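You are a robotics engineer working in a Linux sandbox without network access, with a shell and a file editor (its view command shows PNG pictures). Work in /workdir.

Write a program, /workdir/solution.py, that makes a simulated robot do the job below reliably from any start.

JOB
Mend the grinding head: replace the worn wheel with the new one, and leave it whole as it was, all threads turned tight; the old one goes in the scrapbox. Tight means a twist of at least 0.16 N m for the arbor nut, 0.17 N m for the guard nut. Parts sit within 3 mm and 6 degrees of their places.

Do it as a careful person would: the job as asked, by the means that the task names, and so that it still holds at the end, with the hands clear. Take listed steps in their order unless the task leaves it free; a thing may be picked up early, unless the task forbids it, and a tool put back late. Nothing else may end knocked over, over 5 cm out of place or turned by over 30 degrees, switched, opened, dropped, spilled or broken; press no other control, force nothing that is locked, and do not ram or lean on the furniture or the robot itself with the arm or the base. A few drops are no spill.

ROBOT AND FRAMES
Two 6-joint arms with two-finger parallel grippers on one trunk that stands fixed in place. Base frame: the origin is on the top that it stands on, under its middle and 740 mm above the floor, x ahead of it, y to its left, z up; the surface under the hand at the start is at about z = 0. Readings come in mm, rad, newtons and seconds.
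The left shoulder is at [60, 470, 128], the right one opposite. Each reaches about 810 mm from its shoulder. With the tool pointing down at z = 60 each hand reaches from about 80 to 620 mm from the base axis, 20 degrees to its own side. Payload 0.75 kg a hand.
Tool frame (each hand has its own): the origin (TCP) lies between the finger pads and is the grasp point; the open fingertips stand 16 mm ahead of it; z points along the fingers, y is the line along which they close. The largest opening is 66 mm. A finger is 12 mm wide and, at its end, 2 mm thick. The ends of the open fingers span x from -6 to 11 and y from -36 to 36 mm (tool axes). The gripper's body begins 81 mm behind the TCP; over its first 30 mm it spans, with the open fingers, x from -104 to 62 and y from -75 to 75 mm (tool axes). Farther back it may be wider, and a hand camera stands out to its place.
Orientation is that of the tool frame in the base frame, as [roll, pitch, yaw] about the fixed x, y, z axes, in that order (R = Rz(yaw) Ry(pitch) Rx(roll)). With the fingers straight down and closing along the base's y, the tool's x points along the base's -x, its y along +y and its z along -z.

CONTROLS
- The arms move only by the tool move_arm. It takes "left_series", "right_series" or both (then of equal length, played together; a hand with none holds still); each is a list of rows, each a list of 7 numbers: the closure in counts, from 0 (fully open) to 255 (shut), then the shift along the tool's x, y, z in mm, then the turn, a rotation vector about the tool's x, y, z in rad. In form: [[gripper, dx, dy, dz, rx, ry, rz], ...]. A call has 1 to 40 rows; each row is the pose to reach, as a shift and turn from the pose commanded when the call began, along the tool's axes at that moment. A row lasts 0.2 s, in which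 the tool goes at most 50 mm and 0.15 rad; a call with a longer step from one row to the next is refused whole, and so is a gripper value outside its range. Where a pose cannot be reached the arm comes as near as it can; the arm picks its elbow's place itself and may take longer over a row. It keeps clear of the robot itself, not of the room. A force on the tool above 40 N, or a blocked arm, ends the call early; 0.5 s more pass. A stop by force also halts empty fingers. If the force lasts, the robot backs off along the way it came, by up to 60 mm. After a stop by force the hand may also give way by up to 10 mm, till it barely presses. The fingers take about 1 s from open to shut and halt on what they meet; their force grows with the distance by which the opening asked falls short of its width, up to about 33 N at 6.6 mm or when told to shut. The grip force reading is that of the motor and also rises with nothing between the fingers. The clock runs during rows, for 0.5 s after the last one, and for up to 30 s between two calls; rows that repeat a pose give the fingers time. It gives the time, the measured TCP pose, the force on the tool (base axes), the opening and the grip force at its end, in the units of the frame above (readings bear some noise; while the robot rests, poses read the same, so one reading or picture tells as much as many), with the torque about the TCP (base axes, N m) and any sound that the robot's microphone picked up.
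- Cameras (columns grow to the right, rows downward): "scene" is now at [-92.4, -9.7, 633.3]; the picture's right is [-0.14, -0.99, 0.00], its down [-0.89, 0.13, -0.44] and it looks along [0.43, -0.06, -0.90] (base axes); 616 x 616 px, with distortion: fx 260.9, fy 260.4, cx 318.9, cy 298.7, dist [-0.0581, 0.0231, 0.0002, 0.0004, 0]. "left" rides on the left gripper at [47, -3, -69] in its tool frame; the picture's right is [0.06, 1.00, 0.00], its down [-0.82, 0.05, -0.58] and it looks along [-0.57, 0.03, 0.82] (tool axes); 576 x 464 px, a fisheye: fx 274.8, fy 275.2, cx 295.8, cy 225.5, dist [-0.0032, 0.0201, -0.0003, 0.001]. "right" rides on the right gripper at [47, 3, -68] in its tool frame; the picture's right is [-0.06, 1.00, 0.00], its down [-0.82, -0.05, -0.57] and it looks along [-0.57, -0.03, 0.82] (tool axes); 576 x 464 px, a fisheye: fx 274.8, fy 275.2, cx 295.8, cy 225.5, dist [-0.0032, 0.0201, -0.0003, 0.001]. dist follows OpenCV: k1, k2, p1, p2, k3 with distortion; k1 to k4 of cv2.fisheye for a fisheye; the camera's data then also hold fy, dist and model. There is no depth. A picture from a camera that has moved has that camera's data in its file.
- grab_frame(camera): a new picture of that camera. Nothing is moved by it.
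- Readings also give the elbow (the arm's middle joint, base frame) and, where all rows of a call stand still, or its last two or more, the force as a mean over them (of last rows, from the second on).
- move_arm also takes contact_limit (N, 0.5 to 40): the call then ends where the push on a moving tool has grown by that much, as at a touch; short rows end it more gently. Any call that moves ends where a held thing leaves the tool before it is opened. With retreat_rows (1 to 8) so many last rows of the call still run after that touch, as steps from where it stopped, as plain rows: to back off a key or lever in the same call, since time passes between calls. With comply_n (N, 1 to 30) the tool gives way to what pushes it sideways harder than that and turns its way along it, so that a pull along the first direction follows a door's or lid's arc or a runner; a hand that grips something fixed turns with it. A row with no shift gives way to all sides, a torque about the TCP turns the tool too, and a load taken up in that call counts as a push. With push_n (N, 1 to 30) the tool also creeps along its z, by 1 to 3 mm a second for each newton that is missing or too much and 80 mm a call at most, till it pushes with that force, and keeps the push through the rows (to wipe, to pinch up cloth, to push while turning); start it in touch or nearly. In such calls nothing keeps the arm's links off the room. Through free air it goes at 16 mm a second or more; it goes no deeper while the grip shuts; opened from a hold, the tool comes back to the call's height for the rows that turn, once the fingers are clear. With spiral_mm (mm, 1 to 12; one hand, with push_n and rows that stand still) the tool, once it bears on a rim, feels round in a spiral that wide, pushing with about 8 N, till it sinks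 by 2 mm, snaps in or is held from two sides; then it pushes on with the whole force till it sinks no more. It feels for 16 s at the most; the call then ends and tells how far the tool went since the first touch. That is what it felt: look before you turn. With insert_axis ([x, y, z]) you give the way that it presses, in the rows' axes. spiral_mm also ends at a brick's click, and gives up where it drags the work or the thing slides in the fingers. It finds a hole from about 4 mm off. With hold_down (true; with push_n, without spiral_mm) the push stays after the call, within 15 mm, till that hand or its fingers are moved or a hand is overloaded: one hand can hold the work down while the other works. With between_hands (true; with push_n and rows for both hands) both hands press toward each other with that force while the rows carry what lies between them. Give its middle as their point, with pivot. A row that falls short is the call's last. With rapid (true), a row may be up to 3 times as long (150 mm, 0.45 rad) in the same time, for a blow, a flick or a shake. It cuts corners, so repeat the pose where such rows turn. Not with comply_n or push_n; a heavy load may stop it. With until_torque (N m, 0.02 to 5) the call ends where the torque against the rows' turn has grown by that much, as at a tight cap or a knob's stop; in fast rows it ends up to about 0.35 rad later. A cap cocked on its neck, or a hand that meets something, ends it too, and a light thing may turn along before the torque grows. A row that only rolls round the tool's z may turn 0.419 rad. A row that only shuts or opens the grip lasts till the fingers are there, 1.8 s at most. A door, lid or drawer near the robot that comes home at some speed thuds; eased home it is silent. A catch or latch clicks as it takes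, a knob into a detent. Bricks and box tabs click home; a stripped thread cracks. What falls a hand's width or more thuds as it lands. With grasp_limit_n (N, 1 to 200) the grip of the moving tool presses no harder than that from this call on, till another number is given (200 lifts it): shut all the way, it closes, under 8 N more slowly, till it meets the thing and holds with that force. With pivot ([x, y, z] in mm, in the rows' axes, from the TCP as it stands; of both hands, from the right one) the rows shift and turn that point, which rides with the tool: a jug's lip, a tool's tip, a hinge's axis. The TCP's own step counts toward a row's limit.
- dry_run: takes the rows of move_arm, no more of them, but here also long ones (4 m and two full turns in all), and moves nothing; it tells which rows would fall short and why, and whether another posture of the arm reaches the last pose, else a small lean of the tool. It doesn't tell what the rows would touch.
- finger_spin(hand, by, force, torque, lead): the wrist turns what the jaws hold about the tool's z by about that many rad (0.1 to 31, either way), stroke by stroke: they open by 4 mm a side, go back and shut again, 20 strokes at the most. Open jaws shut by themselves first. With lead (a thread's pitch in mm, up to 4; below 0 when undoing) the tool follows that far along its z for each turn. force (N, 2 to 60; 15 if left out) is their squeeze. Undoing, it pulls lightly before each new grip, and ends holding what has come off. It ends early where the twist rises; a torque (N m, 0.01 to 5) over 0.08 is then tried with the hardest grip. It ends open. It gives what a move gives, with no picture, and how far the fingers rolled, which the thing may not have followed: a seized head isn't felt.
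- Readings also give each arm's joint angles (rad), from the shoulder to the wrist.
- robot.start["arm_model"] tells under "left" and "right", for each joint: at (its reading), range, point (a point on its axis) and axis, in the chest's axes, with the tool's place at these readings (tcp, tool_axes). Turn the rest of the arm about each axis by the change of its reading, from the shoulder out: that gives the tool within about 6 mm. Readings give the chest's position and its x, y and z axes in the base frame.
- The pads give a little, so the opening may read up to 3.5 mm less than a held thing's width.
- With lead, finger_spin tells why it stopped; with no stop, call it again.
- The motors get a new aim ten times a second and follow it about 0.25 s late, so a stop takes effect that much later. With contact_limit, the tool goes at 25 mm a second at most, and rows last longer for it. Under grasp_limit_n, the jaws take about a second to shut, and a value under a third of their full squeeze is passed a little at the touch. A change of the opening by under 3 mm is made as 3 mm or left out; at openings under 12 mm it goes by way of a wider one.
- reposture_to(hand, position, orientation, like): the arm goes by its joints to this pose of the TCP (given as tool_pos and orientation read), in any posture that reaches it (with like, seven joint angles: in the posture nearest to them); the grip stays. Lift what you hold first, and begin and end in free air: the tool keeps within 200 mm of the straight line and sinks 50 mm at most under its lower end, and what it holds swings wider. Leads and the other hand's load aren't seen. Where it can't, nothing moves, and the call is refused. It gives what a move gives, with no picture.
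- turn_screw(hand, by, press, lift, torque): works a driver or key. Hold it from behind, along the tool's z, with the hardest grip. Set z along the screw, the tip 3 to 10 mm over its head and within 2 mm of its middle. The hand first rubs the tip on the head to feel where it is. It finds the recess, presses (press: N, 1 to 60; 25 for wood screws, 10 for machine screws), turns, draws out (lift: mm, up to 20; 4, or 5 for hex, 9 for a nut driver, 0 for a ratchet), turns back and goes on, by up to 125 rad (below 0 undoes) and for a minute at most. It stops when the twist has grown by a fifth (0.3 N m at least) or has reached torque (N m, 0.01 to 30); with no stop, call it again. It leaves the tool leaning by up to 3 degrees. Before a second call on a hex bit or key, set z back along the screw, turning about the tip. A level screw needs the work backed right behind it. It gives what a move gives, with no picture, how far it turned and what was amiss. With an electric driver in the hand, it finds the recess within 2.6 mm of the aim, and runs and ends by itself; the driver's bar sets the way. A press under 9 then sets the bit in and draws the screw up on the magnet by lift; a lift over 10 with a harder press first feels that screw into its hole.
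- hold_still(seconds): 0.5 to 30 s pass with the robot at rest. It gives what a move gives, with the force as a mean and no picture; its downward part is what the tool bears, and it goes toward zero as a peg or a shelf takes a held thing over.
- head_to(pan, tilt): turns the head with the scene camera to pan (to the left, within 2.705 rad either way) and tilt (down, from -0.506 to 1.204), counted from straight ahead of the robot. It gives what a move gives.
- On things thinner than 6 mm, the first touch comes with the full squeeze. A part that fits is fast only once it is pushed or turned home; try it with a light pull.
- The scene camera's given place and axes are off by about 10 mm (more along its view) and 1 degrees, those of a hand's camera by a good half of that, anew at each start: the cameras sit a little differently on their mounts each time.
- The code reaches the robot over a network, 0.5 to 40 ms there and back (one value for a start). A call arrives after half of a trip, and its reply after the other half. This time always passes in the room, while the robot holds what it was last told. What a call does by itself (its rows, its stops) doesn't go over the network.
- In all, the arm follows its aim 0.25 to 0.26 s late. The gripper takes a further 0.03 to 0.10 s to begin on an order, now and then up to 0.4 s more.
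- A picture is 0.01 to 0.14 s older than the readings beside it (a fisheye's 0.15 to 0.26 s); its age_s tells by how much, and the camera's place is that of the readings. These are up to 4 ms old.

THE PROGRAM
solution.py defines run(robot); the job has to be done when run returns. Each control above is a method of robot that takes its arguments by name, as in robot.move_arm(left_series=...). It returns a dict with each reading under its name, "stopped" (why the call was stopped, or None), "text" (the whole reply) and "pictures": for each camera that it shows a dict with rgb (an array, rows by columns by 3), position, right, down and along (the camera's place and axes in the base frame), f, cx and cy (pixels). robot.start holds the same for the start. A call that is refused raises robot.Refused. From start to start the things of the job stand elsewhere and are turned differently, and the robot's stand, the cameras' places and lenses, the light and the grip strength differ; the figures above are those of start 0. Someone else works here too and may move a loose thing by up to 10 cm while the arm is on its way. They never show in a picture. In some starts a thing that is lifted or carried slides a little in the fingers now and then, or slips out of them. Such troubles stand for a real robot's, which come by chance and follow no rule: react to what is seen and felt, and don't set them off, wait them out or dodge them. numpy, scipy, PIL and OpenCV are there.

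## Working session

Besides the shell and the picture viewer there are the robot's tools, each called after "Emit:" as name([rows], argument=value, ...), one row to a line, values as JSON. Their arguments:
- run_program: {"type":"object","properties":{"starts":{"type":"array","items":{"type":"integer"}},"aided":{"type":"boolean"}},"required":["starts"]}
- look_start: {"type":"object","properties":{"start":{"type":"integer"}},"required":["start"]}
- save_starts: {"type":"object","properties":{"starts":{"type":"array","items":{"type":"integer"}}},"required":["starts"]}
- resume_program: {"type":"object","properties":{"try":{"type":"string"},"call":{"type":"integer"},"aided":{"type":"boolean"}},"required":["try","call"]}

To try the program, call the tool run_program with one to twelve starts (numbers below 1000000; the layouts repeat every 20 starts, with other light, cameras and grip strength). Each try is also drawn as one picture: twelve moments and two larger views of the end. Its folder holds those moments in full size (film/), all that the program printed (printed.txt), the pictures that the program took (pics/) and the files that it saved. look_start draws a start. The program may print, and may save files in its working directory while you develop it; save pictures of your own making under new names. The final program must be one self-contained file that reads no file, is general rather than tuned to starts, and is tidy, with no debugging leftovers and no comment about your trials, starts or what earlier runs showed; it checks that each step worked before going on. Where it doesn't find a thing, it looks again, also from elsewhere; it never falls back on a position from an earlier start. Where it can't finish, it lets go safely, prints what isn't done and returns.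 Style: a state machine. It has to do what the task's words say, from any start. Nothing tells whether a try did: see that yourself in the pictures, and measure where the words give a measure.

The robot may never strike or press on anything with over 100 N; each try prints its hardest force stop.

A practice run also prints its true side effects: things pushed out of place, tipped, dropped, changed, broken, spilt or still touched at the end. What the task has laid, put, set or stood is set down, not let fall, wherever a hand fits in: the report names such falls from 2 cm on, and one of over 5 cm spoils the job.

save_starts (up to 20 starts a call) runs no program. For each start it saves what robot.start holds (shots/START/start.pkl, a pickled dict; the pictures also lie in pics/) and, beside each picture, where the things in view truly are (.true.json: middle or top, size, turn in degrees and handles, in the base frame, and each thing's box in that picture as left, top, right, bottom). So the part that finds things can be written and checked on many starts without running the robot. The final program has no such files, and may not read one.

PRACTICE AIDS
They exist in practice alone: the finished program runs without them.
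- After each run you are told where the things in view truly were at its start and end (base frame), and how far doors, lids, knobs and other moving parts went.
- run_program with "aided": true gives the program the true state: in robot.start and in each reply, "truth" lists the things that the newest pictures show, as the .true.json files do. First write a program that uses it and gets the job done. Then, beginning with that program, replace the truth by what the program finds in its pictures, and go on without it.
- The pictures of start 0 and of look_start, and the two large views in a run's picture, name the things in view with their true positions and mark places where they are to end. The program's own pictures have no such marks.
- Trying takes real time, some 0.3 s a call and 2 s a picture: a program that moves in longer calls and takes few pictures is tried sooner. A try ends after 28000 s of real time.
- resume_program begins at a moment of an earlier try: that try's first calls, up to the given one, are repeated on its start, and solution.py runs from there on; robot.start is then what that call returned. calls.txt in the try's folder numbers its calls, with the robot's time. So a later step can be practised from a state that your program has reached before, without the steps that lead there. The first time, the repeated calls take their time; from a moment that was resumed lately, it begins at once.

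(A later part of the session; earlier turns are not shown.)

```bash
cd /workdir; cat src/e_cell.py
```

```text
# ---------------------------------------------------------------- the bench

ON_BENCH = [6, 6, 0.3, 0.003, 0.003, 0.08]
FALLEN = [6, 6, 3, 0.12, 0.12, 0.2]
ON_PIN = [0.7, 0.7, 0.6, 0.02, 0.02, 0.02]
ON_THREAD = [0.7, 0.7, 4, 0.02, 0.02, 0.02]
AS_GRIPPED = [0.5, 0.3, 3, 0.008, 0.012, 0.01]
IN_HAND = [3, 0.5, 3, 0.03, 0.08, 0.05]
FIXED = np.eye(6) * 1e-8
SCENE_SPREAD = np.diag([8, 8, 12, 0.02, 0.02, 0.02]) ** 2
SEEN = 0.42
SURE = 0.55
HAND_BOXES = np.array([[[30, -18, -111], [66, 18, -54]], [[-50, -76, -125], [35, 76, -81]],
                       [[-106, -40, -111], [-50, 40, -81]], [[-125, -40, -135], [-50, 40, -111]],
                       [[-50, -50, -245], [50, 50, -125]]], float)
HAND_CORNERS = np.array([[66, 0, -54], [-106, 0, -81], [-125, 0, -111]], float)
FINGER_BOXES = np.array([[[-5, 0, 8], [10, 6, 16]], [[-10, 0, -5], [13, 11, 8]], [[-14, 0, -17], [15, 16.5, -5]],
                         [[-19, 0, -30], [18, 22, -17]], [[-27, 0, -81], [26, 30, -30]]], float)
FINGERTIP = 16.0
SIDES = (0.0, 1.9, -1.9, 1.0, -1.0, 2.8)


def turns(level, yaws, lean=np.eye(4)):
    return [at(0, 0, level, yaw) @ lean for yaw in yaws]


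def gap(points, boxes):
    """How far the nearest point lies outside the boxes."""
    return np.maximum(boxes[:, None, 0] - points, points - boxes[:, None, 1]).max(2).min(initial=100)


def boxes_of(solids):
    return np.array([[solid.low, solid.high] for solid in solids])


def freedom(part, place):
    """How far a part may be from that place."""
    if part.is_on_pin(place):
        return ON_THREAD if part.pitch else ON_PIN
    return FALLEN if isinstance(part, Piece) and not is_upright(place) else ON_BENCH


class Sight:
    """A picture of a hand's camera, on which places of one part are tried. It also measures the held piece."""

    def __init__(self, arm, part, poses):
        self.arm, self.part, self.view = arm, part, arm.link.picture(arm.side)
        self.view.hide_fingers(arm.mount, arm.read('opening'))
        self.spread = arm.camera_spread()
        self.view.camera = arm.pose() @ arm.mount
        self.poses, self.anchors = poses, [other for other in poses if other.seated and other is not part]
        if arm.load:
            self.measure_load(arm.load)
            self.poses[arm.load] = inv(arm.mount) @ arm.load.pose

    def measure_load(self, piece):
        """Measures how the held piece lies in the fingers: as it was gripped, or slid down, or else anyhow."""
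        def best_of(places, spread):
            fits = [Fit(self.view, {**self.poses, piece: inv(self.arm.mount) @ place}, [piece], {piece: spread}, FIXED,
                        (8, 5, 3, 3), piece) for place in places]
            return max(fits, key=lambda fit: fit.evidence(piece))

        fit = best_of([shifted(piece.gripped, z=z) for z in (0, 3, 6, 9)], AS_GRIPPED if piece.round else IN_HAND)
        if fit.share(piece) < SEEN + 0.1:
            leaning = best_of([twist([x, 0, z, roll, pitch, 0]) @ piece.gripped for x in (-3, 3) for z in (0, 5)
                               for roll, pitch in ((0, -0.2), (0, 0.2), (-0.2, 0), (0.2, 0))], IN_HAND)
            fit = leaning if leaning.share(piece) > fit.share(piece) + 0.15 else fit
        if fit.share(piece) > SEEN:
            piece.pose = self.arm.mount @ fit.poses[piece]

    def fit(self, place=None, reaches=(12, 8, 5, 3), first_guess=None):
        if place is None:
            return Fit(self.view, self.poses, self.anchors, {}, self.spread, reaches, self.arm.load, first_guess)
        return Fit(self.view, {**self.poses, self.part: place}, self.anchors + [self.part],
                   {self.part: freedom(self.part, place)}, self.spread, reaches, self.arm.load)

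    def adopt(self, fit, seen):
        """Corrects the arm by the fit, and the part too if it was seen."""
        part = self.part
        if seen:
            part.move_to(fit.poses[part])
        if fit.share(*self.anchors, *[part] * seen) > 0.3:
            self.arm.learn(fit)
            self.arm.corrected = True


class Cell:
    """The bench as the program knows it: what stands where, how to see it, and how to get about."""

    def __init__(self, robot):
        self.link = Link(robot)
        self.head = Part('grinding head', HEAD, np.eye(4))
        self.left_nut = Piece('left guard nut', GUARD_NUT, POST_Y, 110, STUD_TOP, 24.4, 11.1, 19, pitch=1.0)
        self.right_nut = Piece('right guard nut', GUARD_NUT, -POST_Y, 110, STUD_TOP, 24.4, 11.1, 19, pitch=1.0)
        self.guard = Piece('guard', GUARD, 0, 105, STUD_TOP, 25.4, 22, 24)
        self.arbor_nut = Piece('arbor nut', ARBOR_NUT, 0, 75, SPINDLE_TOP, 30, 12.5, 19.5, pitch=1.5)
        self.flange = Piece('flange', FLANGE, 0, 65, SPINDLE_TOP, 36, 5, 17.8)
        self.worn_wheel = Piece('worn wheel', WORN_WHEEL, 0, 45, SPINDLE_TOP, 55, 10, 19)
        self.new_wheel = Piece('new wheel', NEW_WHEEL, 0, 45, SPINDLE_TOP, 56, 10, 19)
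        self.box, self.board, self.rest = Part('scrapbox', SCRAPBOX), Part('board', BOARD), Part('guard rest', REST)
        self.leaflet, self.trunk = Part('leaflet', LEAFLET), Part('trunk', TRUNK)
        self.head.seated, self.new_wheel.seated, self.new_wheel.pose = True, False, None
        self.parts = [self.head, self.left_nut, self.right_nut, self.guard, self.arbor_nut, self.flange,
                      self.worn_wheel, self.new_wheel, self.box, self.board, self.rest, self.leaflet, self.trunk]
        self.base, self.scene_mount, self.first_scene = np.eye(4), np.eye(4), None
        self.arms = [Arm(self.link, side, self.base) for side in ('left', 'right')]

    def standing(self):
        return [part for part in self.parts if part.pose is not None and not part.holder and not part.lost]

    def poses(self):
        return {part: part.pose for part in self.standing()}

    # ------------------------------------------------------------ seeing

    def survey(self):
        """Calibrates the hand cameras, and finds the head and what stands around it."""
        for arm in self.arms:
            home = self.home(arm)
            arm.move(shifted(home, z=arm.pose()[2, 3] - home[2, 3]), home)
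            arm.grip(FULL_OPENING)
            self.calibrate(arm)
        view = self.scene()
        self.find_head(view)
        self.recognise(view, self.leaflet)
        for part in (self.board, self.box, self.new_wheel):
            if not self.recognise(view, part):
                self.find(part)
        self.rest.pose = self.board.pose @ REST_ON_BOARD
        self.first_scene = view.image, self.poses()

    def calibrate(self, arm):
        for _ in range(4):
            view = self.link.picture(arm.side)
            arm.mount, share = fit_mount(view, inv(arm.read_pose()) @ view.read_pose, arm.read('opening'))
            if share > 0.6:
                return
            arm.move(spun(arm.pose(), 0.4))
        raise Trouble(f'the {arm.side} camera does not show the fingers')

    def scene(self):
        view = self.link.picture('scene')
        view.camera = self.base @ view.read_pose @ self.scene_mount
        return view

    def find_head(self, view):
        """Moves the frame of all work to the head."""
        poses = {part: part.pose for part in self.parts if part.seated}
        fits, camera, postures = [], view.camera, turns(self.guard.seat[2, 3], np.arange(-3, 4) * 0.15)
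        for place in search(view, self.guard, postures, apply(self.base, [300, 0, 0]), 350)[:5]:
            view.camera = self.guard.seat @ inv(place) @ camera
            fits.append(Fit(view, poses, poses, {}, SCENE_SPREAD, (4, 3, 3, 3)))
        best = max(fits, key=lambda fit: fit.share(*poses), default=None)
        if best is None or best.share(*poses) < SEEN:
            self.link.call('head_to', pan=np.random.uniform(-0.4, 0.4), tilt=1.1)
            raise Trouble('the grinding head is not in view')
        middle = apply(view.read_pose @ inv(best.camera), [0, 0, 60])
        self.base = inv(at(*middle[:2], 0, heading(view.read_pose @ inv(best.camera))))
        self.scene_mount = inv(self.base @ view.read_pose) @ best.camera
        view.camera, self.trunk.pose = best.camera, self.base
        for arm in self.arms:
            arm.base = self.base

    def postures(self, part):
        """The ways in which a part may stand, each at the origin of the bench."""
        if part is self.box:
            return turns(0, np.arange(9) * np.pi / 18)
        if part is self.board:
            return turns(0, np.arange(-5, 6) * 0.06)
        if part is self.leaflet:
            return turns(0, np.arange(-5, 6) * 0.09, LEAFLET_LEAN)
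        level = (REST_ON_BOARD if part is self.rest else REST_ON_BOARD @ GUARD_ON_REST)[2, 3]
        return turns(level, heading(self.rest.pose) + np.arange(-4, 5) * 0.07)

    def level(self, spot, but=None):
        """The height of what a thing at that point would come to lie on."""
        parts = [part for part in self.standing()
                 if part is not but and (part.seated or part in (self.board, self.box))]
        start = np.r_[spot[:2], spot[2] + 3]
        depth = cast(parts, [shifted(part.pose, *-start) for part in parts], np.array([[1e-6, 1e-6, -1]]))[1][0]
        return max(0.0, start[2] - depth)

    def guesses(self, view, part, middle, radius):
        """Places at which the picture shows something like the part, and at which it could lie in view."""
        if not part.round:
            return search(view, part, self.postures(part), middle, radius)
        others = [other for other in self.standing() if other is not part]
        frames, points, possible = [inv(view.camera) @ other.pose for other in others], self.obstacles(part), []
        levels = [0, 12] + [other.pose[2, 3] + other.solids[0].high[2] for other in others
                            if other.seated and other in (self.guard, self.worn_wheel, self.new_wheel)]
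        postures = [part.laid(rotation, level * UP) for level in levels
                    for rotation in part.postures(4 if part.lost and level < 13 else 0)]
        for place in search(view, part, postures, middle, radius):
            waist, bottom = part.middle(place), part.bottom(place)
            level, seen_at = self.level(waist, part), apply(inv(view.camera), [waist])
            around = points[(points[:, 2] > level + 3) & (points[:, 2] < level + part.top)]
            if (abs(level - bottom) < 7 and norm(around[:, :2] - waist[:2]).min(initial=99) > part.width / 2 - 6
                    and cast(others, frames, seen_at / norm(seen_at))[1] > norm(seen_at) - 5
                    and sum(norm(part.middle(other) - waist) < 15 for other in possible) < 2):
                possible.append(shifted(place, z=level - bottom))
        return possible

    def recognise(self, view, part):
        """Looks for the part in a picture of the scene camera."""
        poses = self.poses()
        shown = [other for other in poses if other.seated] + [part]
        fits = [Fit(view, {**poses, part: place}, shown, {part: freedom(part, place)}, SCENE_SPREAD / 2, (4, 3, 3, 3))
                for place in self.guesses(view, part, apply(self.base, [280, 0, 0]), 460)[:8]]
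        best = max(fits, key=lambda fit: fit.evidence(part), default=None)
        if best is None or best.share(part) < SEEN:
            return False
        part.move_to(best.poses[part])
        return True

    def find(self, part):
        """Looks for the part with a hand: where it last was, where the scene has changed, then all over the bench."""
        last = self.head.pose if part.pose is None else part.pose
        for spot, radius in self.search_areas(part, last):
            part.pose, part.lost = spot, True
            arm = self.visit([hand_down(np.r_[spot[:2, 3], 175] - back * tipped(yaw, 0)[:, 0], yaw)
                              for back in (0, 60, 120) for yaw in SIDES])
            if arm and self.look(arm, part, radius) and (not part.lies_loose(part.pose) or self.examine(part)):
                return
        part.pose, part.lost = last, True
        raise Trouble(f'the {part.name} is nowhere in view')

    def search_areas(self, part, last):
        def by_distance(spots):
            return sorted(spots, key=lambda spot: apart(spot, last))

        yield last, 250
        part.lost = True
        if self.first_scene:
            yield from ((spot, 30 + np.ptp(part.cloud[:, 0]) / 2) for spot in by_distance(self.changes())[:5])
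        grid = [self.base @ at(x, y, 0) for x in (130, 340) for y in (-280, -90, 100, 290)]
        yield from ((spot, 250) for spot in by_distance(grid))

    def changes(self):
        """Spots where the scene camera shows a change since the survey that the known parts do not explain."""
        for arm in self.arms:
            self.travel(arm, self.home(arm))
        view, grid = self.scene(), apply(self.base, np.moveaxis(np.mgrid[-60:480:3, -420:450:3, 10:11][..., 0], 0, -1))
        local = apply(inv(view.camera), grid)
        shades, depths = [], []
        for image, poses in (self.first_scene, (view.image, self.poses())):
            frames = [inv(view.camera) @ place for place in poses.values()]
            shades.append(np.log(sample(image, view.project(local)) + 8))
            depths.append(np.minimum(cast(poses, frames, (local / norm(local)[..., None]).reshape(-1, 3))[1], 2000))
        explained = cv2.dilate(np.uint8(np.abs(depths[1] - depths[0]) > 3).reshape(grid.shape[:2]), np.ones((5, 5)))
        changed = np.uint8((norm(shades[1] - shades[0]) > 0.3) & (explained == 0))
        _, _, sizes, middles = cv2.connectedComponentsWithStats(changed)
        large = sizes[1:, cv2.CC_STAT_AREA] > 12
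        return [at(*grid[int(row), int(column), :2], 0) for column, row in middles[1:][large]]

    def visit(self, lookouts):
        """Takes a hand, an empty one by choice, to the first of these poses that can be reached; gives its arm."""
        points = self.obstacles()
        for lookout in lookouts:
            for arm in sorted(self.arms, key=lambda arm: arm.stretch(lookout) + bool(arm.load)):
                if (arm.stretch(lookout) < REACH - 0.01 and arm.reaches(lookout)
                        and all(self.room(shifted(lookout, z=z), FULL_OPENING, points, arm.load) > 8 for z in (0, -7))):
                    self.ready(arm)
                    if not arm.load:
                        arm.aim_fingers(FULL_OPENING)
                    self.travel(arm, lookout)
                    return arm
        return None

    def examine(self, piece):
        """Tells how a piece lies that may have fallen, by close looks from several sides. Gives whether it is there."""
        rotations, radius, best = piece.postures(12), 25, 0
        found, expected = np.zeros((2, len(rotations)))
        for yaw in SIDES:
            middle = piece.middle(piece.pose)
            arm = self.visit([hand_down(middle + tipped(yaw, 0) @ [-back, 0, height], yaw)
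                              for back, height in ((30, 35), (70, 35), (50, 70), (110, 70))])
            if arm is None:
                continue
            sight, fits = Sight(arm, piece, self.poses()), []
            for rotation in rotations:
                place = piece.laid(rotation, np.r_[middle[:2], self.level(middle, piece)])
                places = search(sight.view, piece, [place], middle, radius) or [place]
                fits.append(sight.fit(places[0], (8, 5, 3, 3)))
            found += [fit.found[piece] for fit in fits]
            expected += [fit.expected[piece] for fit in fits]
            best = np.argmax(found - 0.45 * expected)
            sight.adopt(fits[best], fits[best].share(piece) > SEEN)
            radius = 8 if fits[best].share(piece) > SURE else radius
            if expected[best] > 240:
                break
        return found[best] / (expected[best] + 20) > SEEN

    def ready(self, arm):
        """Before its first work an arm looks at the head from two sides, to learn how far off its readings are."""
        if not arm.corrected:
            side = 1 if arm.side == 'left' else -1
            for y, yaw in ((100, 0), (80, -0.9)):
                self.travel(arm, hand_down([0, side * y, 180], side * yaw))
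                self.look(arm)

    def look(self, arm, part=None, radius=140):
        """Corrects the arm by a picture of its camera, and measures the held piece and the part, if that is seen."""
        sight = Sight(arm, part, self.poses())
        if arm.corrected:
            fit = sight.fit(sight.poses.get(part))
        else:
            starts = [np.r_[0, 0, 0, x, y, 0] * 0.08 for x in range(-2, 3) for y in range(-2, 3)]
            fits = [sight.fit(None, (20, 14, 9, 5, 3), start) for start in starts]
            fit = max(fits, key=lambda f: f.share(*sight.anchors))
            if fit.share(*sight.anchors) < SEEN:
                raise Trouble(f'the {arm.side} camera does not show the head')
        if part is not None and (part.lost or fit.share(part) < SEEN + 0.2):
            fits = [sight.fit(place) for place in self.other_places(sight.view, part, radius)] + [fit] * (not part.lost)
            fit = max(fits, key=lambda f: f.evidence(part), default=fit)
        seen = part in fit.poses and fit.share(part) > SEEN
        if seen and part.lost and not part.lies_loose(fit.poses[part]):
            seen = fit.share(part) > SURE
        sight.adopt(fit, seen)
        return seen

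    def other_places(self, view, part, radius):
        """Where else a part may be that is not where it was thought to be."""
        if part.lost:
            return part.places_on_pin() + self.guesses(view, part, part.pose[:3, 3], radius)[:12]
        if part.seated:
            return part.places_on_pin()
        around = [shifted(part.pose, *rot([0, 0, turn])[:2, 0] * 12) for turn in np.arange(6) * np.pi / 3]
        return around + (self.guesses(view, part, part.pose[:3, 3], radius)[:5] if is_upright(part.pose) else [])

    # ------------------------------------------------------------ getting about

    def home(self, arm):
        return self.base @ hand_down([230, 380 if arm.side == 'left' else -380, 220], 0)

    def obstacles(self, *but):
        return np.vstack([apply(part.pose, part.cloud) for part in self.standing() if part not in but])

    def room(self, tool, opening, points, load=None):
        """How far the hand at this pose, with what it holds, keeps from the bench and the points.

        What lies under the fingertips does not count for the fingers.
        """
        fingers = FINGER_BOXES + [0, opening / 2, 0]
        points = points[norm(points[:, :2] - backed(tool, 120)[:2, 3]) < 240]
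        local, higher = apply(inv(tool), points), points[:, 2] > backed(tool, -FINGERTIP)[2, 3] - 0.5
        room = min(gap(local, HAND_BOXES), apply(tool, HAND_CORNERS)[:, 2].min(),
                   gap(local[higher], np.vstack([fingers, np.sort(fingers * [1, -1, 1], 1)])))
        return min(room, gap(apply(inv(tool @ load.pose), points), boxes_of(load.solids))) if load else room

    def best_tool(self, arm, tools, opening, lift, but=(), least_room=2):
        """Of these poses of the tool the one with the most room, there and up to lift higher, and the least turning."""
        points, now, options = self.obstacles(*but), arm.pose(), []
        for tool in tools:
            way = [shifted(tool, z=z) for z in (2.5, lift / 2, lift)] + [backed(tool, lift)]
            if all(map(arm.reaches, way)):
                room = min(self.room(frame, opening, points) for frame in way)
                swing, _, roll = arm.wrist_joints(tool)
                turning = abs(arm.wrist(tool) - arm.wrist(now)) + 0.5 * abs(roll) + 2 * abs(swing)
                if room > least_room:
                    options.append((min(room, 16) - 1.5 * turning, tool))
        return max(options, key=lambda option: option[0])[1] if options else None

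    def route(self, arm, target):
        """Corners of a short, low way to the target that keeps clear of everything."""
        start, points, opening = arm.pose(), self.obstacles(), arm.read('opening')
        ends = [(end, self.room(end, opening, points, arm.load)) for end in (start, target)]
        longest, known = max(REACH, arm.stretch(start)) + 0.003, {}

        def is_clear(frame):
            wanted = min(12, *(room + 0.4 * apart(frame, end) - 1.5 for end, room in ends))
            over = 8 if min(apart(frame, end) for end, _ in ends) > 5 else 0
            return (arm.stretch(frame) < longest and arm.bends_to(frame, 0.12)
                    and self.room(frame, opening, points, arm.load) >= wanted
                    and self.room(shifted(frame, z=-over), opening, points, arm.load) >= min(wanted, 0))

        def is_open(a, b):
            key = a.tobytes() + b.tobytes()
            if key not in known:
                frames = arm.line(a, b, 10)
                known[key] = all(map(is_clear, frames[::-5])) and all(map(is_clear, frames))
            return known[key]

        def gates(end):
            return [end] + [hand_down(end[:3, 3], heading(end))] * (not is_level(end))

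        def length(way):
            return 15 * len(way) + sum(norm(np.diff([frame[:3, 3] for frame in (start, *way)], axis=0)))

        detours = [[]] + [[hand_down(end[:3, 3] + size * tipped(angle, 0)[:, 0], heading(end))]
                          for end in (start, target) for size in (28, 90) for angle in np.arange(12) * np.pi / 6]
        ways = [[first, *(arm.raised(frame, max(start[2, 3], target[2, 3]) + rise - frame[2, 3], REACH - 0.005)
                          for frame in (first, *detour, last)), last, target]
                for first in gates(start) for last in gates(target) for rise in range(0, 200, 20) for detour in detours]
        for way in sorted(ways, key=length):
            if is_open(start, way[0]) and is_open(*way[:2]) and all(map(is_open, way[-2::-1], way[:0:-1])):
                return [b for a, b in zip([start] + way, way) if norm(difference(a, b)) > 0.01] or [target]
        raise Trouble(f'the {arm.side} hand finds no free way')

    def travel(self, arm, target):
        """Takes the hand to the target, once the other one is out of the way."""
        for other in self.arms:
            if other is not arm and apart(other.pose(), self.home(other)) > 40 and apart(target, self.home(arm)) > 1:
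                self.travel(other, self.home(other))
        if distance(target, arm.pose()) > 1:
            arm.move(*self.route(arm, target))

    def free_spots(self, piece):
        """Places for the piece on the bench or the board, each with the space that it would leave around it."""
        spots = apply(self.base, np.mgrid[80:420:15, -330:400:15, :1].reshape(3, -1).T)
        edge = (np.abs(apply(inv(self.board.pose), spots)) - BOARD[0].high)[:, :2].max(1)
        spots[:, 2] = BOARD_TOP * (edge < 0)
        pegs = apply(self.board.pose, self.board.cloud[self.board.cloud[:, 2] > BOARD_TOP + 1])
        nearest = cKDTree(np.vstack([self.obstacles(piece, self.board), pegs])[:, :2]).query(spots[:, :2])[0]
        spaces = np.minimum(np.abs(edge) + 5, nearest) - piece.width / 2
        return list(zip(spots[spaces > 10], spaces[spaces > 10]))
```

```bash
cd /workdir; cat src/f_job.py
```

```text
# ---------------------------------------------------------------- the job

PAD_MIDDLE = 2.0
LOWEST_GRIP = 21.5
MOST_LEAN = 0.7
YAWS = np.arange(36) * np.pi / 18
SNUG = 0.11
TIGHT = 0.25
FULL_TWIST = 0.34
ATTEMPTS = 6


def grasp(piece, place, yaw, lean=0.0):
    """The tool's pose that has the piece at that place between its pads, the fingertips just off the ground."""
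    middle = piece.middle(place)
    ahead = (middle[2] - piece.bottom(place) - 1.8 - 4.5 * abs(np.sin(lean))) / np.cos(lean)
    return hand_down(middle, yaw, lean) @ at(-PAD_MIDDLE, 0, -max(piece.grip - piece.waist, FINGERTIP - ahead))


def tilt_in(piece, yaw):
    """How far the lying piece is tipped over about the line of fingers that are turned so."""
    return np.arctan2(piece.pose[:3, 2] @ tipped(yaw, 0)[:, 0], piece.pose[2, 2])


def tilt_held(piece):
    """How far the held piece is tipped over when the tool points straight down."""
    return tilt(DOWN @ piece.pose[:3, :3])


class Job:
    """The state machine. A state's action may be repeated after a trouble: it goes by where its piece is now."""

    def __init__(self, robot):
        self.cell = cell = Cell(robot)
        self.failed_grasps, self.failed_places = [], []
        self.troubles = (Trouble, robot.Refused, ValueError, cv2.error)
        self.states = {
            'survey': (cell.survey, None, 'left guard nut off'),
            'left guard nut off': (self.set_aside, cell.left_nut, 'right guard nut off'),
            'right guard nut off': (self.set_aside, cell.right_nut, 'guard off'),
            'guard off': (self.rest_guard, cell.guard, 'arbor nut off'),
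            'arbor nut off': (self.set_aside, cell.arbor_nut, 'flange off'),
            'flange off': (self.set_aside, cell.flange, 'worn wheel in the scrapbox'),
            'worn wheel in the scrapbox': (self.scrap, cell.worn_wheel, 'new wheel on'),
            'new wheel on': (self.mount, cell.new_wheel, 'flange on'),
            'flange on': (self.mount, cell.flange, 'arbor nut on'),
            'arbor nut on': (self.mount, cell.arbor_nut, 'guard on'),
            'guard on': (self.mount, cell.guard, 'right guard nut on'),
            'right guard nut on': (self.mount, cell.right_nut, 'left guard nut on'),
            'left guard nut on': (self.mount, cell.left_nut, 'right guard nut tightened again'),
            # The guard settles under the second nut, and that slackens the first.
            'right guard nut tightened again': (self.mount, cell.right_nut, 'left guard nut tightened again'),
            'left guard nut tightened again': (self.mount, cell.left_nut, 'hands clear'),
            'hands clear': (self.clear_hands, None, 'done')}

    def run(self, state='survey'):
        failures = 0
        while state != 'done':
            action, piece, following = self.states[state]
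            try:
                action(piece) if piece else action()
                state, failures = following, 0
            except self.troubles as trouble:
                failures += 1
                print(f'{state}: {trouble}')
                for arm in self.cell.arms:
                    self.attempt(self.back_off, arm)
                if failures == ATTEMPTS:
                    return self.give_up(state)
        print('The new wheel is on, the nuts are tight and the worn wheel is in the scrapbox.')

    def attempt(self, action, *arguments):
        try:
            action(*arguments)
        except self.troubles as trouble:
            print(trouble)

    def back_off(self, arm):
        """Opens fingers that carry nothing, and raises a hand that is down among the parts."""
        if not arm.load and arm.closure == SHUT:
            arm.grip(arm.read('opening') + 10)
        if arm.pose()[2, 3] < 155:
            arm.lift(min(40, 160 - arm.pose()[2, 3]))

    def give_up(self, state):
        for arm in self.cell.arms:
            if arm.load:
                self.attempt(self.set_aside if arm.load.round else self.rest_guard, arm.load)
            if arm.load:
                self.attempt(self.put_straight_down, arm)
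        self.attempt(self.clear_hands)
        states = list(self.states)
        print('Not done:', ', '.join(states[states.index(state):]))

    # ------------------------------------------------------------ states

    def set_aside(self, piece):
        arm = self.take(piece)
        self.park(arm, arm)

    def rest_guard(self, guard):
        cell, rest = self.cell, self.cell.rest
        arm = self.take(guard, shifted(rest.pose @ GUARD_ON_REST, z=70))
        if rest.lost:
            cell.find(rest)
        on_board = inv(cell.board.pose) @ rest.pose
        place = self.hover_at(arm, cell.board, on_board @ GUARD_ON_REST, 70)
        rest.pose = cell.board.pose @ on_board
        try:
            self.put(arm, place)
        except Trouble:
            rest.lost = guard.holder is not None
            raise

    def scrap(self, wheel):
        cell, inside = self.cell, at(0, 0, BOX_FLOOR)
        if wheel.lost:
            cell.find(wheel)
        if wheel.holder or not self.in_box(wheel):
            arm = self.take(wheel, shifted(cell.box.pose @ inside, z=45))
            self.put(arm, self.hover_at(arm, cell.box, inside, 45))

    def in_box(self, wheel):
        middle = apply(inv(self.cell.box.pose), wheel.middle(wheel.pose))
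        return is_upright(wheel.pose) and np.abs(middle[:2]).max() < 35 and middle[2] < 20

    def mount(self, piece):
        if piece.lost:
            self.cell.find(piece)
        if not piece.seated or piece.pose[2, 3] > piece.landing()[2, 3] + 3:
            self.slide_on(self.take(piece, piece.over_seat()))
        if piece.pitch:
            self.tighten(piece)

    def clear_hands(self):
        for arm in self.cell.arms:
            self.cell.travel(arm, self.cell.home(arm))

    # ------------------------------------------------------------ taking

    def able(self, piece, *places):
        """The arms that have the piece at all these places with ease, the best first; at least that one."""
        def stretch(arm):
            return max((arm.stretch(hand_down(place[:3, 3] + piece.grip * UP, 0)) for place in places), default=0)
        best, other = sorted(self.cell.arms, key=stretch)
        return [best, other] if stretch(other) < (EASY_REACH if piece.round else REACH) else [best]

    def take(self, piece, *goals):
        """Gets the piece upright into a hand that also reaches the goals, by way of the bench if need be.

        Gives that arm.
        """
        cell = self.cell
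        for _ in range(16):
            finishers = self.able(piece, *goals)
            if piece.lost:
                cell.find(piece)
            elif piece.holder in finishers and abs(tilt_held(piece)) < 0.3:
                return piece.holder
            elif piece.holder:
                self.park(piece.holder, piece.holder if piece.holder in finishers else finishers[0])
            elif piece.seated and piece.pitch:
                self.unscrew(self.able(piece, piece.over_seat())[0], piece)
            else:
                origin = shifted(piece.pose, z=self.hover(piece))
                starters = self.able(piece, origin)
                direct = [arm for arm in self.able(piece, origin, *goals) if arm in starters and arm in finishers]
                self.pick(piece, *self.choose_grasp(piece, list(dict.fromkeys(direct + starters + cell.arms))))
        raise Trouble(f'the {piece.name} could not be taken')

    def hover(self, piece):
        """How far the hand rises from its grip to have the piece clear of where it stood."""
        if piece.seated:
            return max(piece.over_seat()[2, 3] - piece.pose[2, 3], 5)
        return piece.top + 20 if piece.round else 70

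    def approach(self, piece):
        """How far from its grip the hand stops to look at the piece."""
        return max(self.hover(piece), piece.top + FINGERTIP + 8 - piece.grip)

    def choose_grasp(self, piece, arms):
        """The arm, the tool's pose and the opening for the straightest grip that has room, by choice a new one."""
        level = piece.round and is_level(piece.pose)
        yaws = YAWS if level else heading(piece.pose) + np.array([0, np.pi][:1 + piece.round])
        groups = {}
        for lean in np.linspace(-MOST_LEAN, MOST_LEAN, 9) if piece.round and not piece.seated else [0]:
            for yaw in yaws:
                tool = grasp(piece, piece.pose, yaw, lean)
                failures = sum(distance(tool, other) < 20 for other in self.failed_grasps)
                groups.setdefault((failures, round(abs(wrap(tilt_in(piece, yaw) - lean)), 1)), []).append(tool)
        openings = (min(piece.width + 16, FULL_OPENING), piece.width + 6)
        for least_room, rank, arm, opening in product((2, -2, -6), sorted(groups), arms, openings):
            tool = self.cell.best_tool(arm, groups[rank], opening, self.approach(piece), [piece], least_room)
            if tool is not None:
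                return arm, tool, opening
        piece.lost = True
        raise Trouble(f'no hand can get at the {piece.name}')

    def pick(self, piece, arm, tool, opening):
        """Takes the piece; returns without it if it turns out to be somewhere else."""
        cell, yaw, lean = self.cell, heading(tool), tilt(tool[:3, :3] @ DOWN)
        self.failed_grasps.append(tool)
        cell.ready(arm)
        arm.grip(opening)
        cell.travel(arm, backed(tool, self.approach(piece)))
        for short in (7, 0):
            before = piece.pose
            if not cell.look(arm, piece) and not piece.seated:
                piece.lost = True
                return
            if apart(before, piece.pose) > 15:
                return
            if not (piece.round and is_level(piece.pose)):
                yaw += wrap(2 * (heading(piece.pose) - yaw)) / 2
            tool = grasp(piece, piece.pose, yaw, lean)
            if short:
                arm.settle(backed(tool, self.approach(piece)), within=1.5)
            arm.move(backed(tool, short), stride=6.0)
        if arm.read('contact_force')[2] > BLOCKED:
            # A fingertip stands on something beside the piece, so the grip has to be a shallower one.
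            tool[2, 3] = arm.pose()[2, 3] + 1.5
        arm.settle(tool, within=0.9)
        height = self.hover(piece)
        self.close_on(arm, piece)
        self.hold(arm, piece)
        self.failed_grasps.clear()
        self.draw_up(arm, height)

    def close_on(self, arm, piece):
        if not -4 < arm.grip() - piece.width < 2.5:
            arm.grip(piece.width + 10)
            piece.lost = not piece.seated
            raise Trouble(f'the fingers did not close on the {piece.name}')

    def hold(self, arm, piece):
        tool = arm.pose()
        yaw = heading(tool if piece.round else piece.pose)
        piece.pose = inv(tool) @ pose(tipped(yaw, tilt_in(piece, yaw)), piece.pose[:3, 3])
        piece.pose[1, 3] = 0
        piece.holder, piece.seated, piece.gripped, arm.load = arm, False, piece.pose, piece

    def draw_up(self, arm, height):
        """Lifts the held piece until it truly is that much higher, whether or not it slides in the fingers."""
        piece = arm.load
        wanted = (arm.pose() @ piece.pose)[2, 3] + height
        for extra in (0, 0, 2, 4, 6, 6):
            short = wanted - (arm.pose() @ piece.pose)[2, 3]
            if short < 1.5:
                return
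            arm.lift(short + extra)
            self.cell.look(arm)
        raise Trouble(f'the {piece.name} does not come up')

    # ------------------------------------------------------------ putting

    def park(self, arm, taker):
        """Sets the held piece down where the taker can get at it, and as upright as the hand can lean.

        One that would only fall back on its head is set down upside down.
        """
        cell, held, height, wheel = self.cell, tilt_held(arm.load), arm.load.top + 20, self.cell.new_wheel
        lean = np.clip(-held, -MOST_LEAN, MOST_LEAN)
        if abs(held + lean) > 1.95:
            lean = np.clip(wrap(np.pi - held), -MOST_LEAN, MOST_LEAN)
        for _ in range(3):
            place, before = self.parking_place(arm, taker, tipped(0, held + lean), height), wheel.pose
            self.bring(arm, place, height)
            if not cell.look(arm, None if wheel.holder or wheel.seated else wheel) or apart(before, wheel.pose) < 10:
                break
        self.failed_places.append(place)
        self.put(arm, place)
        self.failed_places.clear()

    def parking_place(self, arm, taker, rotation, height):
        """A near place with space around it. The strip that both arms reach is kept for handing over."""
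        cell, piece, now = self.cell, arm.load, arm.pose()

        def stretch(arm, spot):
            return arm.stretch(hand_down(spot + (piece.grip + height) * UP, 0))

        def cost(spot, space):
            shared = 1.05 - max(stretch(other, spot) for other in cell.arms)
            return (norm(spot[:2] - now[:2, 3]) + 10 * max(0, 25 - space) + 4000 * max(0, stretch(arm, spot) - 0.95)
                    + 2000 * max(0, shared) * (taker is arm))

        for spot, _ in sorted(cell.free_spots(piece), key=lambda free: cost(*free)):
            place, tools = piece.laid(rotation, spot), [grasp(piece, at(*spot), yaw) for yaw in YAWS[::2]]
            if (stretch(taker, spot) < EASY_REACH - 0.01
                    and all(apart(place, other) > 50 for other in self.failed_places)
                    and cell.best_tool(taker, tools, FULL_OPENING, height, least_room=9) is not None
                    and self.tool_at(arm, place, height) is not None):
                return place
        self.failed_places.clear()
        raise Trouble(f'there is no free place for the {piece.name}')

    def tool_at(self, arm, place, height):
        piece = arm.load
        tools = [spun(place, yaw) @ inv(piece.pose) for yaw in (YAWS if piece.round else [0])]
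        return self.cell.best_tool(arm, tools, piece.width + 9, height)

    def bring(self, arm, place, height):
        """Takes the held piece to that height over the place."""
        tool = self.tool_at(arm, place, height)
        if tool is None:
            raise Trouble(f'there is no room for the hand to set the {arm.load.name} down')
        self.cell.travel(arm, shifted(tool, z=height))

    def hover_at(self, arm, holder, inside, height):
        """Brings the held piece over its place on the holder, wherever that now stands; gives the place."""
        for _ in range(4):
            before = holder.pose
            self.bring(arm, holder.pose @ inside, height)
            if not self.cell.look(arm, holder):
                self.cell.find(holder)
            elif apart(before, holder.pose) < 10:
                return at(*(holder.pose @ inside)[:3, 3], heading(holder.pose @ inside))
        raise Trouble(f'the {holder.name} was not found under the hand')

    def line_up(self, arm, place, height, within):
        """Sets the held piece over the place by its pose in the fingers; gives the tool's pose at the place."""
        if arm.load.round:
            place = spun(place, heading(arm.pose() @ arm.load.pose) - heading(place))
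        tool = place @ inv(arm.load.pose)
        arm.settle(shifted(tool, z=height), within)
        return tool

    def put(self, arm, place):
        """Lowers the held piece onto the place under it. One that is let go tipped over has to be looked for anew."""
        piece = arm.load
        over = arm.lower(self.line_up(arm, place, (arm.pose() @ piece.pose)[2, 3] - place[2, 3], 1.2))
        if abs(over) > 5 and is_upright(place):
            arm.lift(self.hover(piece) - over)
            raise Trouble(f'the {piece.name} does not come to rest where it should')
        self.let_go(arm, place[2, 3])
        piece.lost = not is_upright(place)
        if not piece.lost and not self.cell.look(arm, piece):
            self.cell.find(piece)
        if is_upright(place) and (apart(piece.pose, place) > 15 or not is_upright(piece.pose)):
            raise Trouble(f'the {piece.name} is not where it was set down')

    def put_straight_down(self, arm):
        arm.lower(shifted(arm.pose(), z=-(arm.pose() @ arm.load.pose)[2, 3]))
        self.let_go(arm, (arm.pose() @ arm.load.pose)[2, 3])

    def let_go(self, arm, level):
        piece = arm.load
        place = arm.pose() @ piece.pose
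        piece.move_to(at(*place[:2, 3], level, heading(place)) if is_upright(place) else place)
        piece.holder, arm.load = None, None
        arm.grip(piece.width + 8)
        arm.lift(apply(piece.pose, piece.cloud)[:, 2].max() + FINGERTIP + 8 - arm.pose()[2, 3])

    def slide_on(self, arm):
        """Slides the held piece over its pin, trying around the aim if it catches."""
        cell, piece = self.cell, arm.load
        place = piece.landing()
        height = piece.over_seat()[2, 3] - place[2, 3]
        self.bring(arm, place, height + 2)
        cell.look(arm)
        self.line_up(arm, place, height, 1.0)
        for attempt in range(9):
            cell.look(arm)
            aside = 1.2 * (attempt > 1) * rot([0, 0, 2.4 * attempt])[:2, 0]
            tool = self.line_up(arm, shifted(place, *aside), height - 1, 0.5)
            over = arm.lower(tool, guided=tool[2, 3] + height - 10)
            if over < 2.5:
                break
            arm.lift(height - over + 1)
        else:
            raise Trouble(f'the {piece.name} does not go on')
        self.let_go(arm, place[2, 3])
        piece.seated, piece.pose = True, place
        if not cell.look(arm, piece) or norm(difference(piece.pose, place)[:3]) > 2.5:
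            piece.lost = True
            raise Trouble(f'the {piece.name} does not sit right')
        piece.pose = place

    # ------------------------------------------------------------ threads

    def at_nut(self, arm, nut, wrist):
        """The tool's pose for turning the nut at its present height."""
        height = max(nut.pose[2, 3] + nut.grip, nut.seat[2, 3] + LOWEST_GRIP)
        return hand_down([*nut.seat[:2, 3], height], arm.bearing(nut.seat) - wrist)

    def straddle(self, arm, nut, wrist):
        """Sets the open fingers round the nut, with the wrist wound up for a whole stroke."""
        cell, over = self.cell, self.at_nut(arm, nut, wrist)
        over[2, 3] = nut.landing()[2, 3] + nut.top + FINGERTIP + 6
        arm.grip(nut.width + 16)
        cell.travel(arm, over)
        if not cell.look(arm, nut) or not nut.seated:
            nut.lost = True
            raise Trouble(f'the {nut.name} is not seen on its thread')
        arm.settle(over, within=1.5)
        arm.move(shifted(self.at_nut(arm, nut, wrist), z=2), stride=5.0)
        cell.look(arm, nut)
        arm.settle(self.at_nut(arm, nut, wrist))

    def turn(self, arm, nut, angle, **options):
        """Turns the gripped nut, following its thread. Gives whether a limit on the torque ended that."""
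        before = arm.wrist(arm.pose())
        resisted = arm.roll(angle, nut.pitch * angle / (2 * np.pi), **options)
        height = nut.pose[2, 3] - nut.pitch * (arm.wrist(arm.pose()) - before) / (2 * np.pi)
        nut.pose = at(*nut.seat[:2, 3], np.clip(height, nut.seat[2, 3], nut.landing()[2, 3]))
        return resisted

    def wind_back(self, arm, nut, wrist):
        """Turns the open fingers back for the next stroke, with their tips clear of what lies under the nut."""
        arm.aim_fingers(nut.width + 9)
        level = self.at_nut(arm, nut, arm.wrist(arm.pose()))
        if arm.pose()[2, 3] < nut.seat[2, 3] + LOWEST_GRIP - 0.5:
            arm.move(level)
        arm.roll(wrist - arm.wrist(arm.pose()))
        arm.settle(self.at_nut(arm, nut, wrist), within=1.3, tries=3)

    def pull_off(self, arm, nut):
        """Tries the gripped nut with a light pull, and draws it off its pin if it is free. Gives whether it was."""
        before = arm.pose()
        arm.move(before)
        arm.move(shifted(before, z=5), stride=3.0, pressing=True)
        rise = arm.pose()[2, 3] - before[2, 3]
        if rise < 2.5 or arm.read('contact_force')[2] < -6:
            arm.move(before)
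            return False
        nut.pose = shifted(nut.landing(), z=rise)
        self.hold(arm, nut)
        self.draw_up(arm, nut.over_seat()[2, 3] - nut.landing()[2, 3] - rise)
        return True

    def unscrew(self, arm, nut):
        self.cell.ready(arm)
        self.straddle(arm, nut, WRIST_RANGE)
        self.close_on(arm, nut)
        if nut.pose[2, 3] > nut.landing()[2, 3] - 2 and self.pull_off(arm, nut):
            return
        for _ in range(12):
            self.turn(arm, nut, -2 * WRIST_RANGE)
            if nut.pose[2, 3] >= nut.landing()[2, 3] and self.pull_off(arm, nut):
                return
            self.wind_back(arm, nut, WRIST_RANGE)
            self.close_on(arm, nut)
        raise Trouble(f'the {nut.name} does not come off')

    def run_down(self, arm, nut):
        """Turns the gripped nut down, stroke by stroke, until it resists."""
        for stroke in range(12):
            if stroke < 2:
                arm.roll(0.0, sink=1.0)
            if self.turn(arm, nut, WRIST_RANGE - arm.wrist(arm.pose()), step=0.25, until_torque=SNUG):
                return
            self.wind_back(arm, nut, -WRIST_RANGE)
            self.close_on(arm, nut)
        raise Trouble(f'the {nut.name} does not go down')

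    def pull_up(self, arm, nut):
        """Turns the gripped nut in small steps until the twist is full, the fingers slip, or it proves to be loose.

        Gives the highest twist that two readings in a row have shown.
        """
        twists = [0.0]
        while len(twists) < 20 and arm.wrist(arm.pose()) < WRIST_RANGE + 0.1:
            arm.roll(0.05)
            twists.append(abs(arm.read('torque')[2]))
            loose = len(twists) > 6 and max(twists) < SNUG
            slipping = max(twists) > TIGHT and len(twists) - np.argmax(twists) > 3 or apart(arm.pose(), nut.seat) > 3
            if min(twists[-2:]) >= FULL_TWIST or loose or slipping:
                break
        return max(map(min, zip(twists, twists[1:])), default=0.0)

    def tighten(self, nut):
        """Screws the nut down until it has held the twist in two grips."""
        arm = self.able(nut, nut.over_seat())[0]
        self.straddle(arm, nut, -WRIST_RANGE)
        self.close_on(arm, nut)
        loose, held = nut.pose[2, 3] > nut.seat[2, 3] + 2.5, 0
        for _ in range(12):
            if loose:
                self.run_down(arm, nut)
            twist_held = self.pull_up(arm, nut)
            loose, held = twist_held < SNUG, held + (twist_held >= TIGHT)
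            if held == 2:
                break
            self.wind_back(arm, nut, -WRIST_RANGE)
            self.close_on(arm, nut)
        else:
            raise Trouble(f'the {nut.name} does not get tight')
        arm.grip(nut.width + 9)
        arm.lift(nut.top + 8)
        if self.cell.look(arm, nut) and nut.pose[2, 3] > nut.seat[2, 3] + 2.5:
            self.unscrew(arm, nut)
            raise Trouble(f'the {nut.name} was jammed on its thread')
        nut.pose = nut.seat
        print(f'The {nut.name} holds {twist_held:.2f} N m.')


def run(robot):
    Job(robot).run()
```

```bash
cd /workdir; cat src/*.py > solution.py; python -m py_compile solution.py && echo ok; grep -nE "truth|open\(|pickle|imwrite|dbg|PROBE" solution.py; wc -l solution.py; md5sum solution.py; cp solution.py dev/solution_031.py; cp -r src src_031
```

```text
ok
1252:        def is_open(a, b):
1271:            if is_open(start, way[0]) and is_open(*way[:2]) and all(map(is_open, way[-2::-1], way[:0:-1])):
1790 solution.py
9fea5892e86689de697cf4d59c9211d2  solution.py
```

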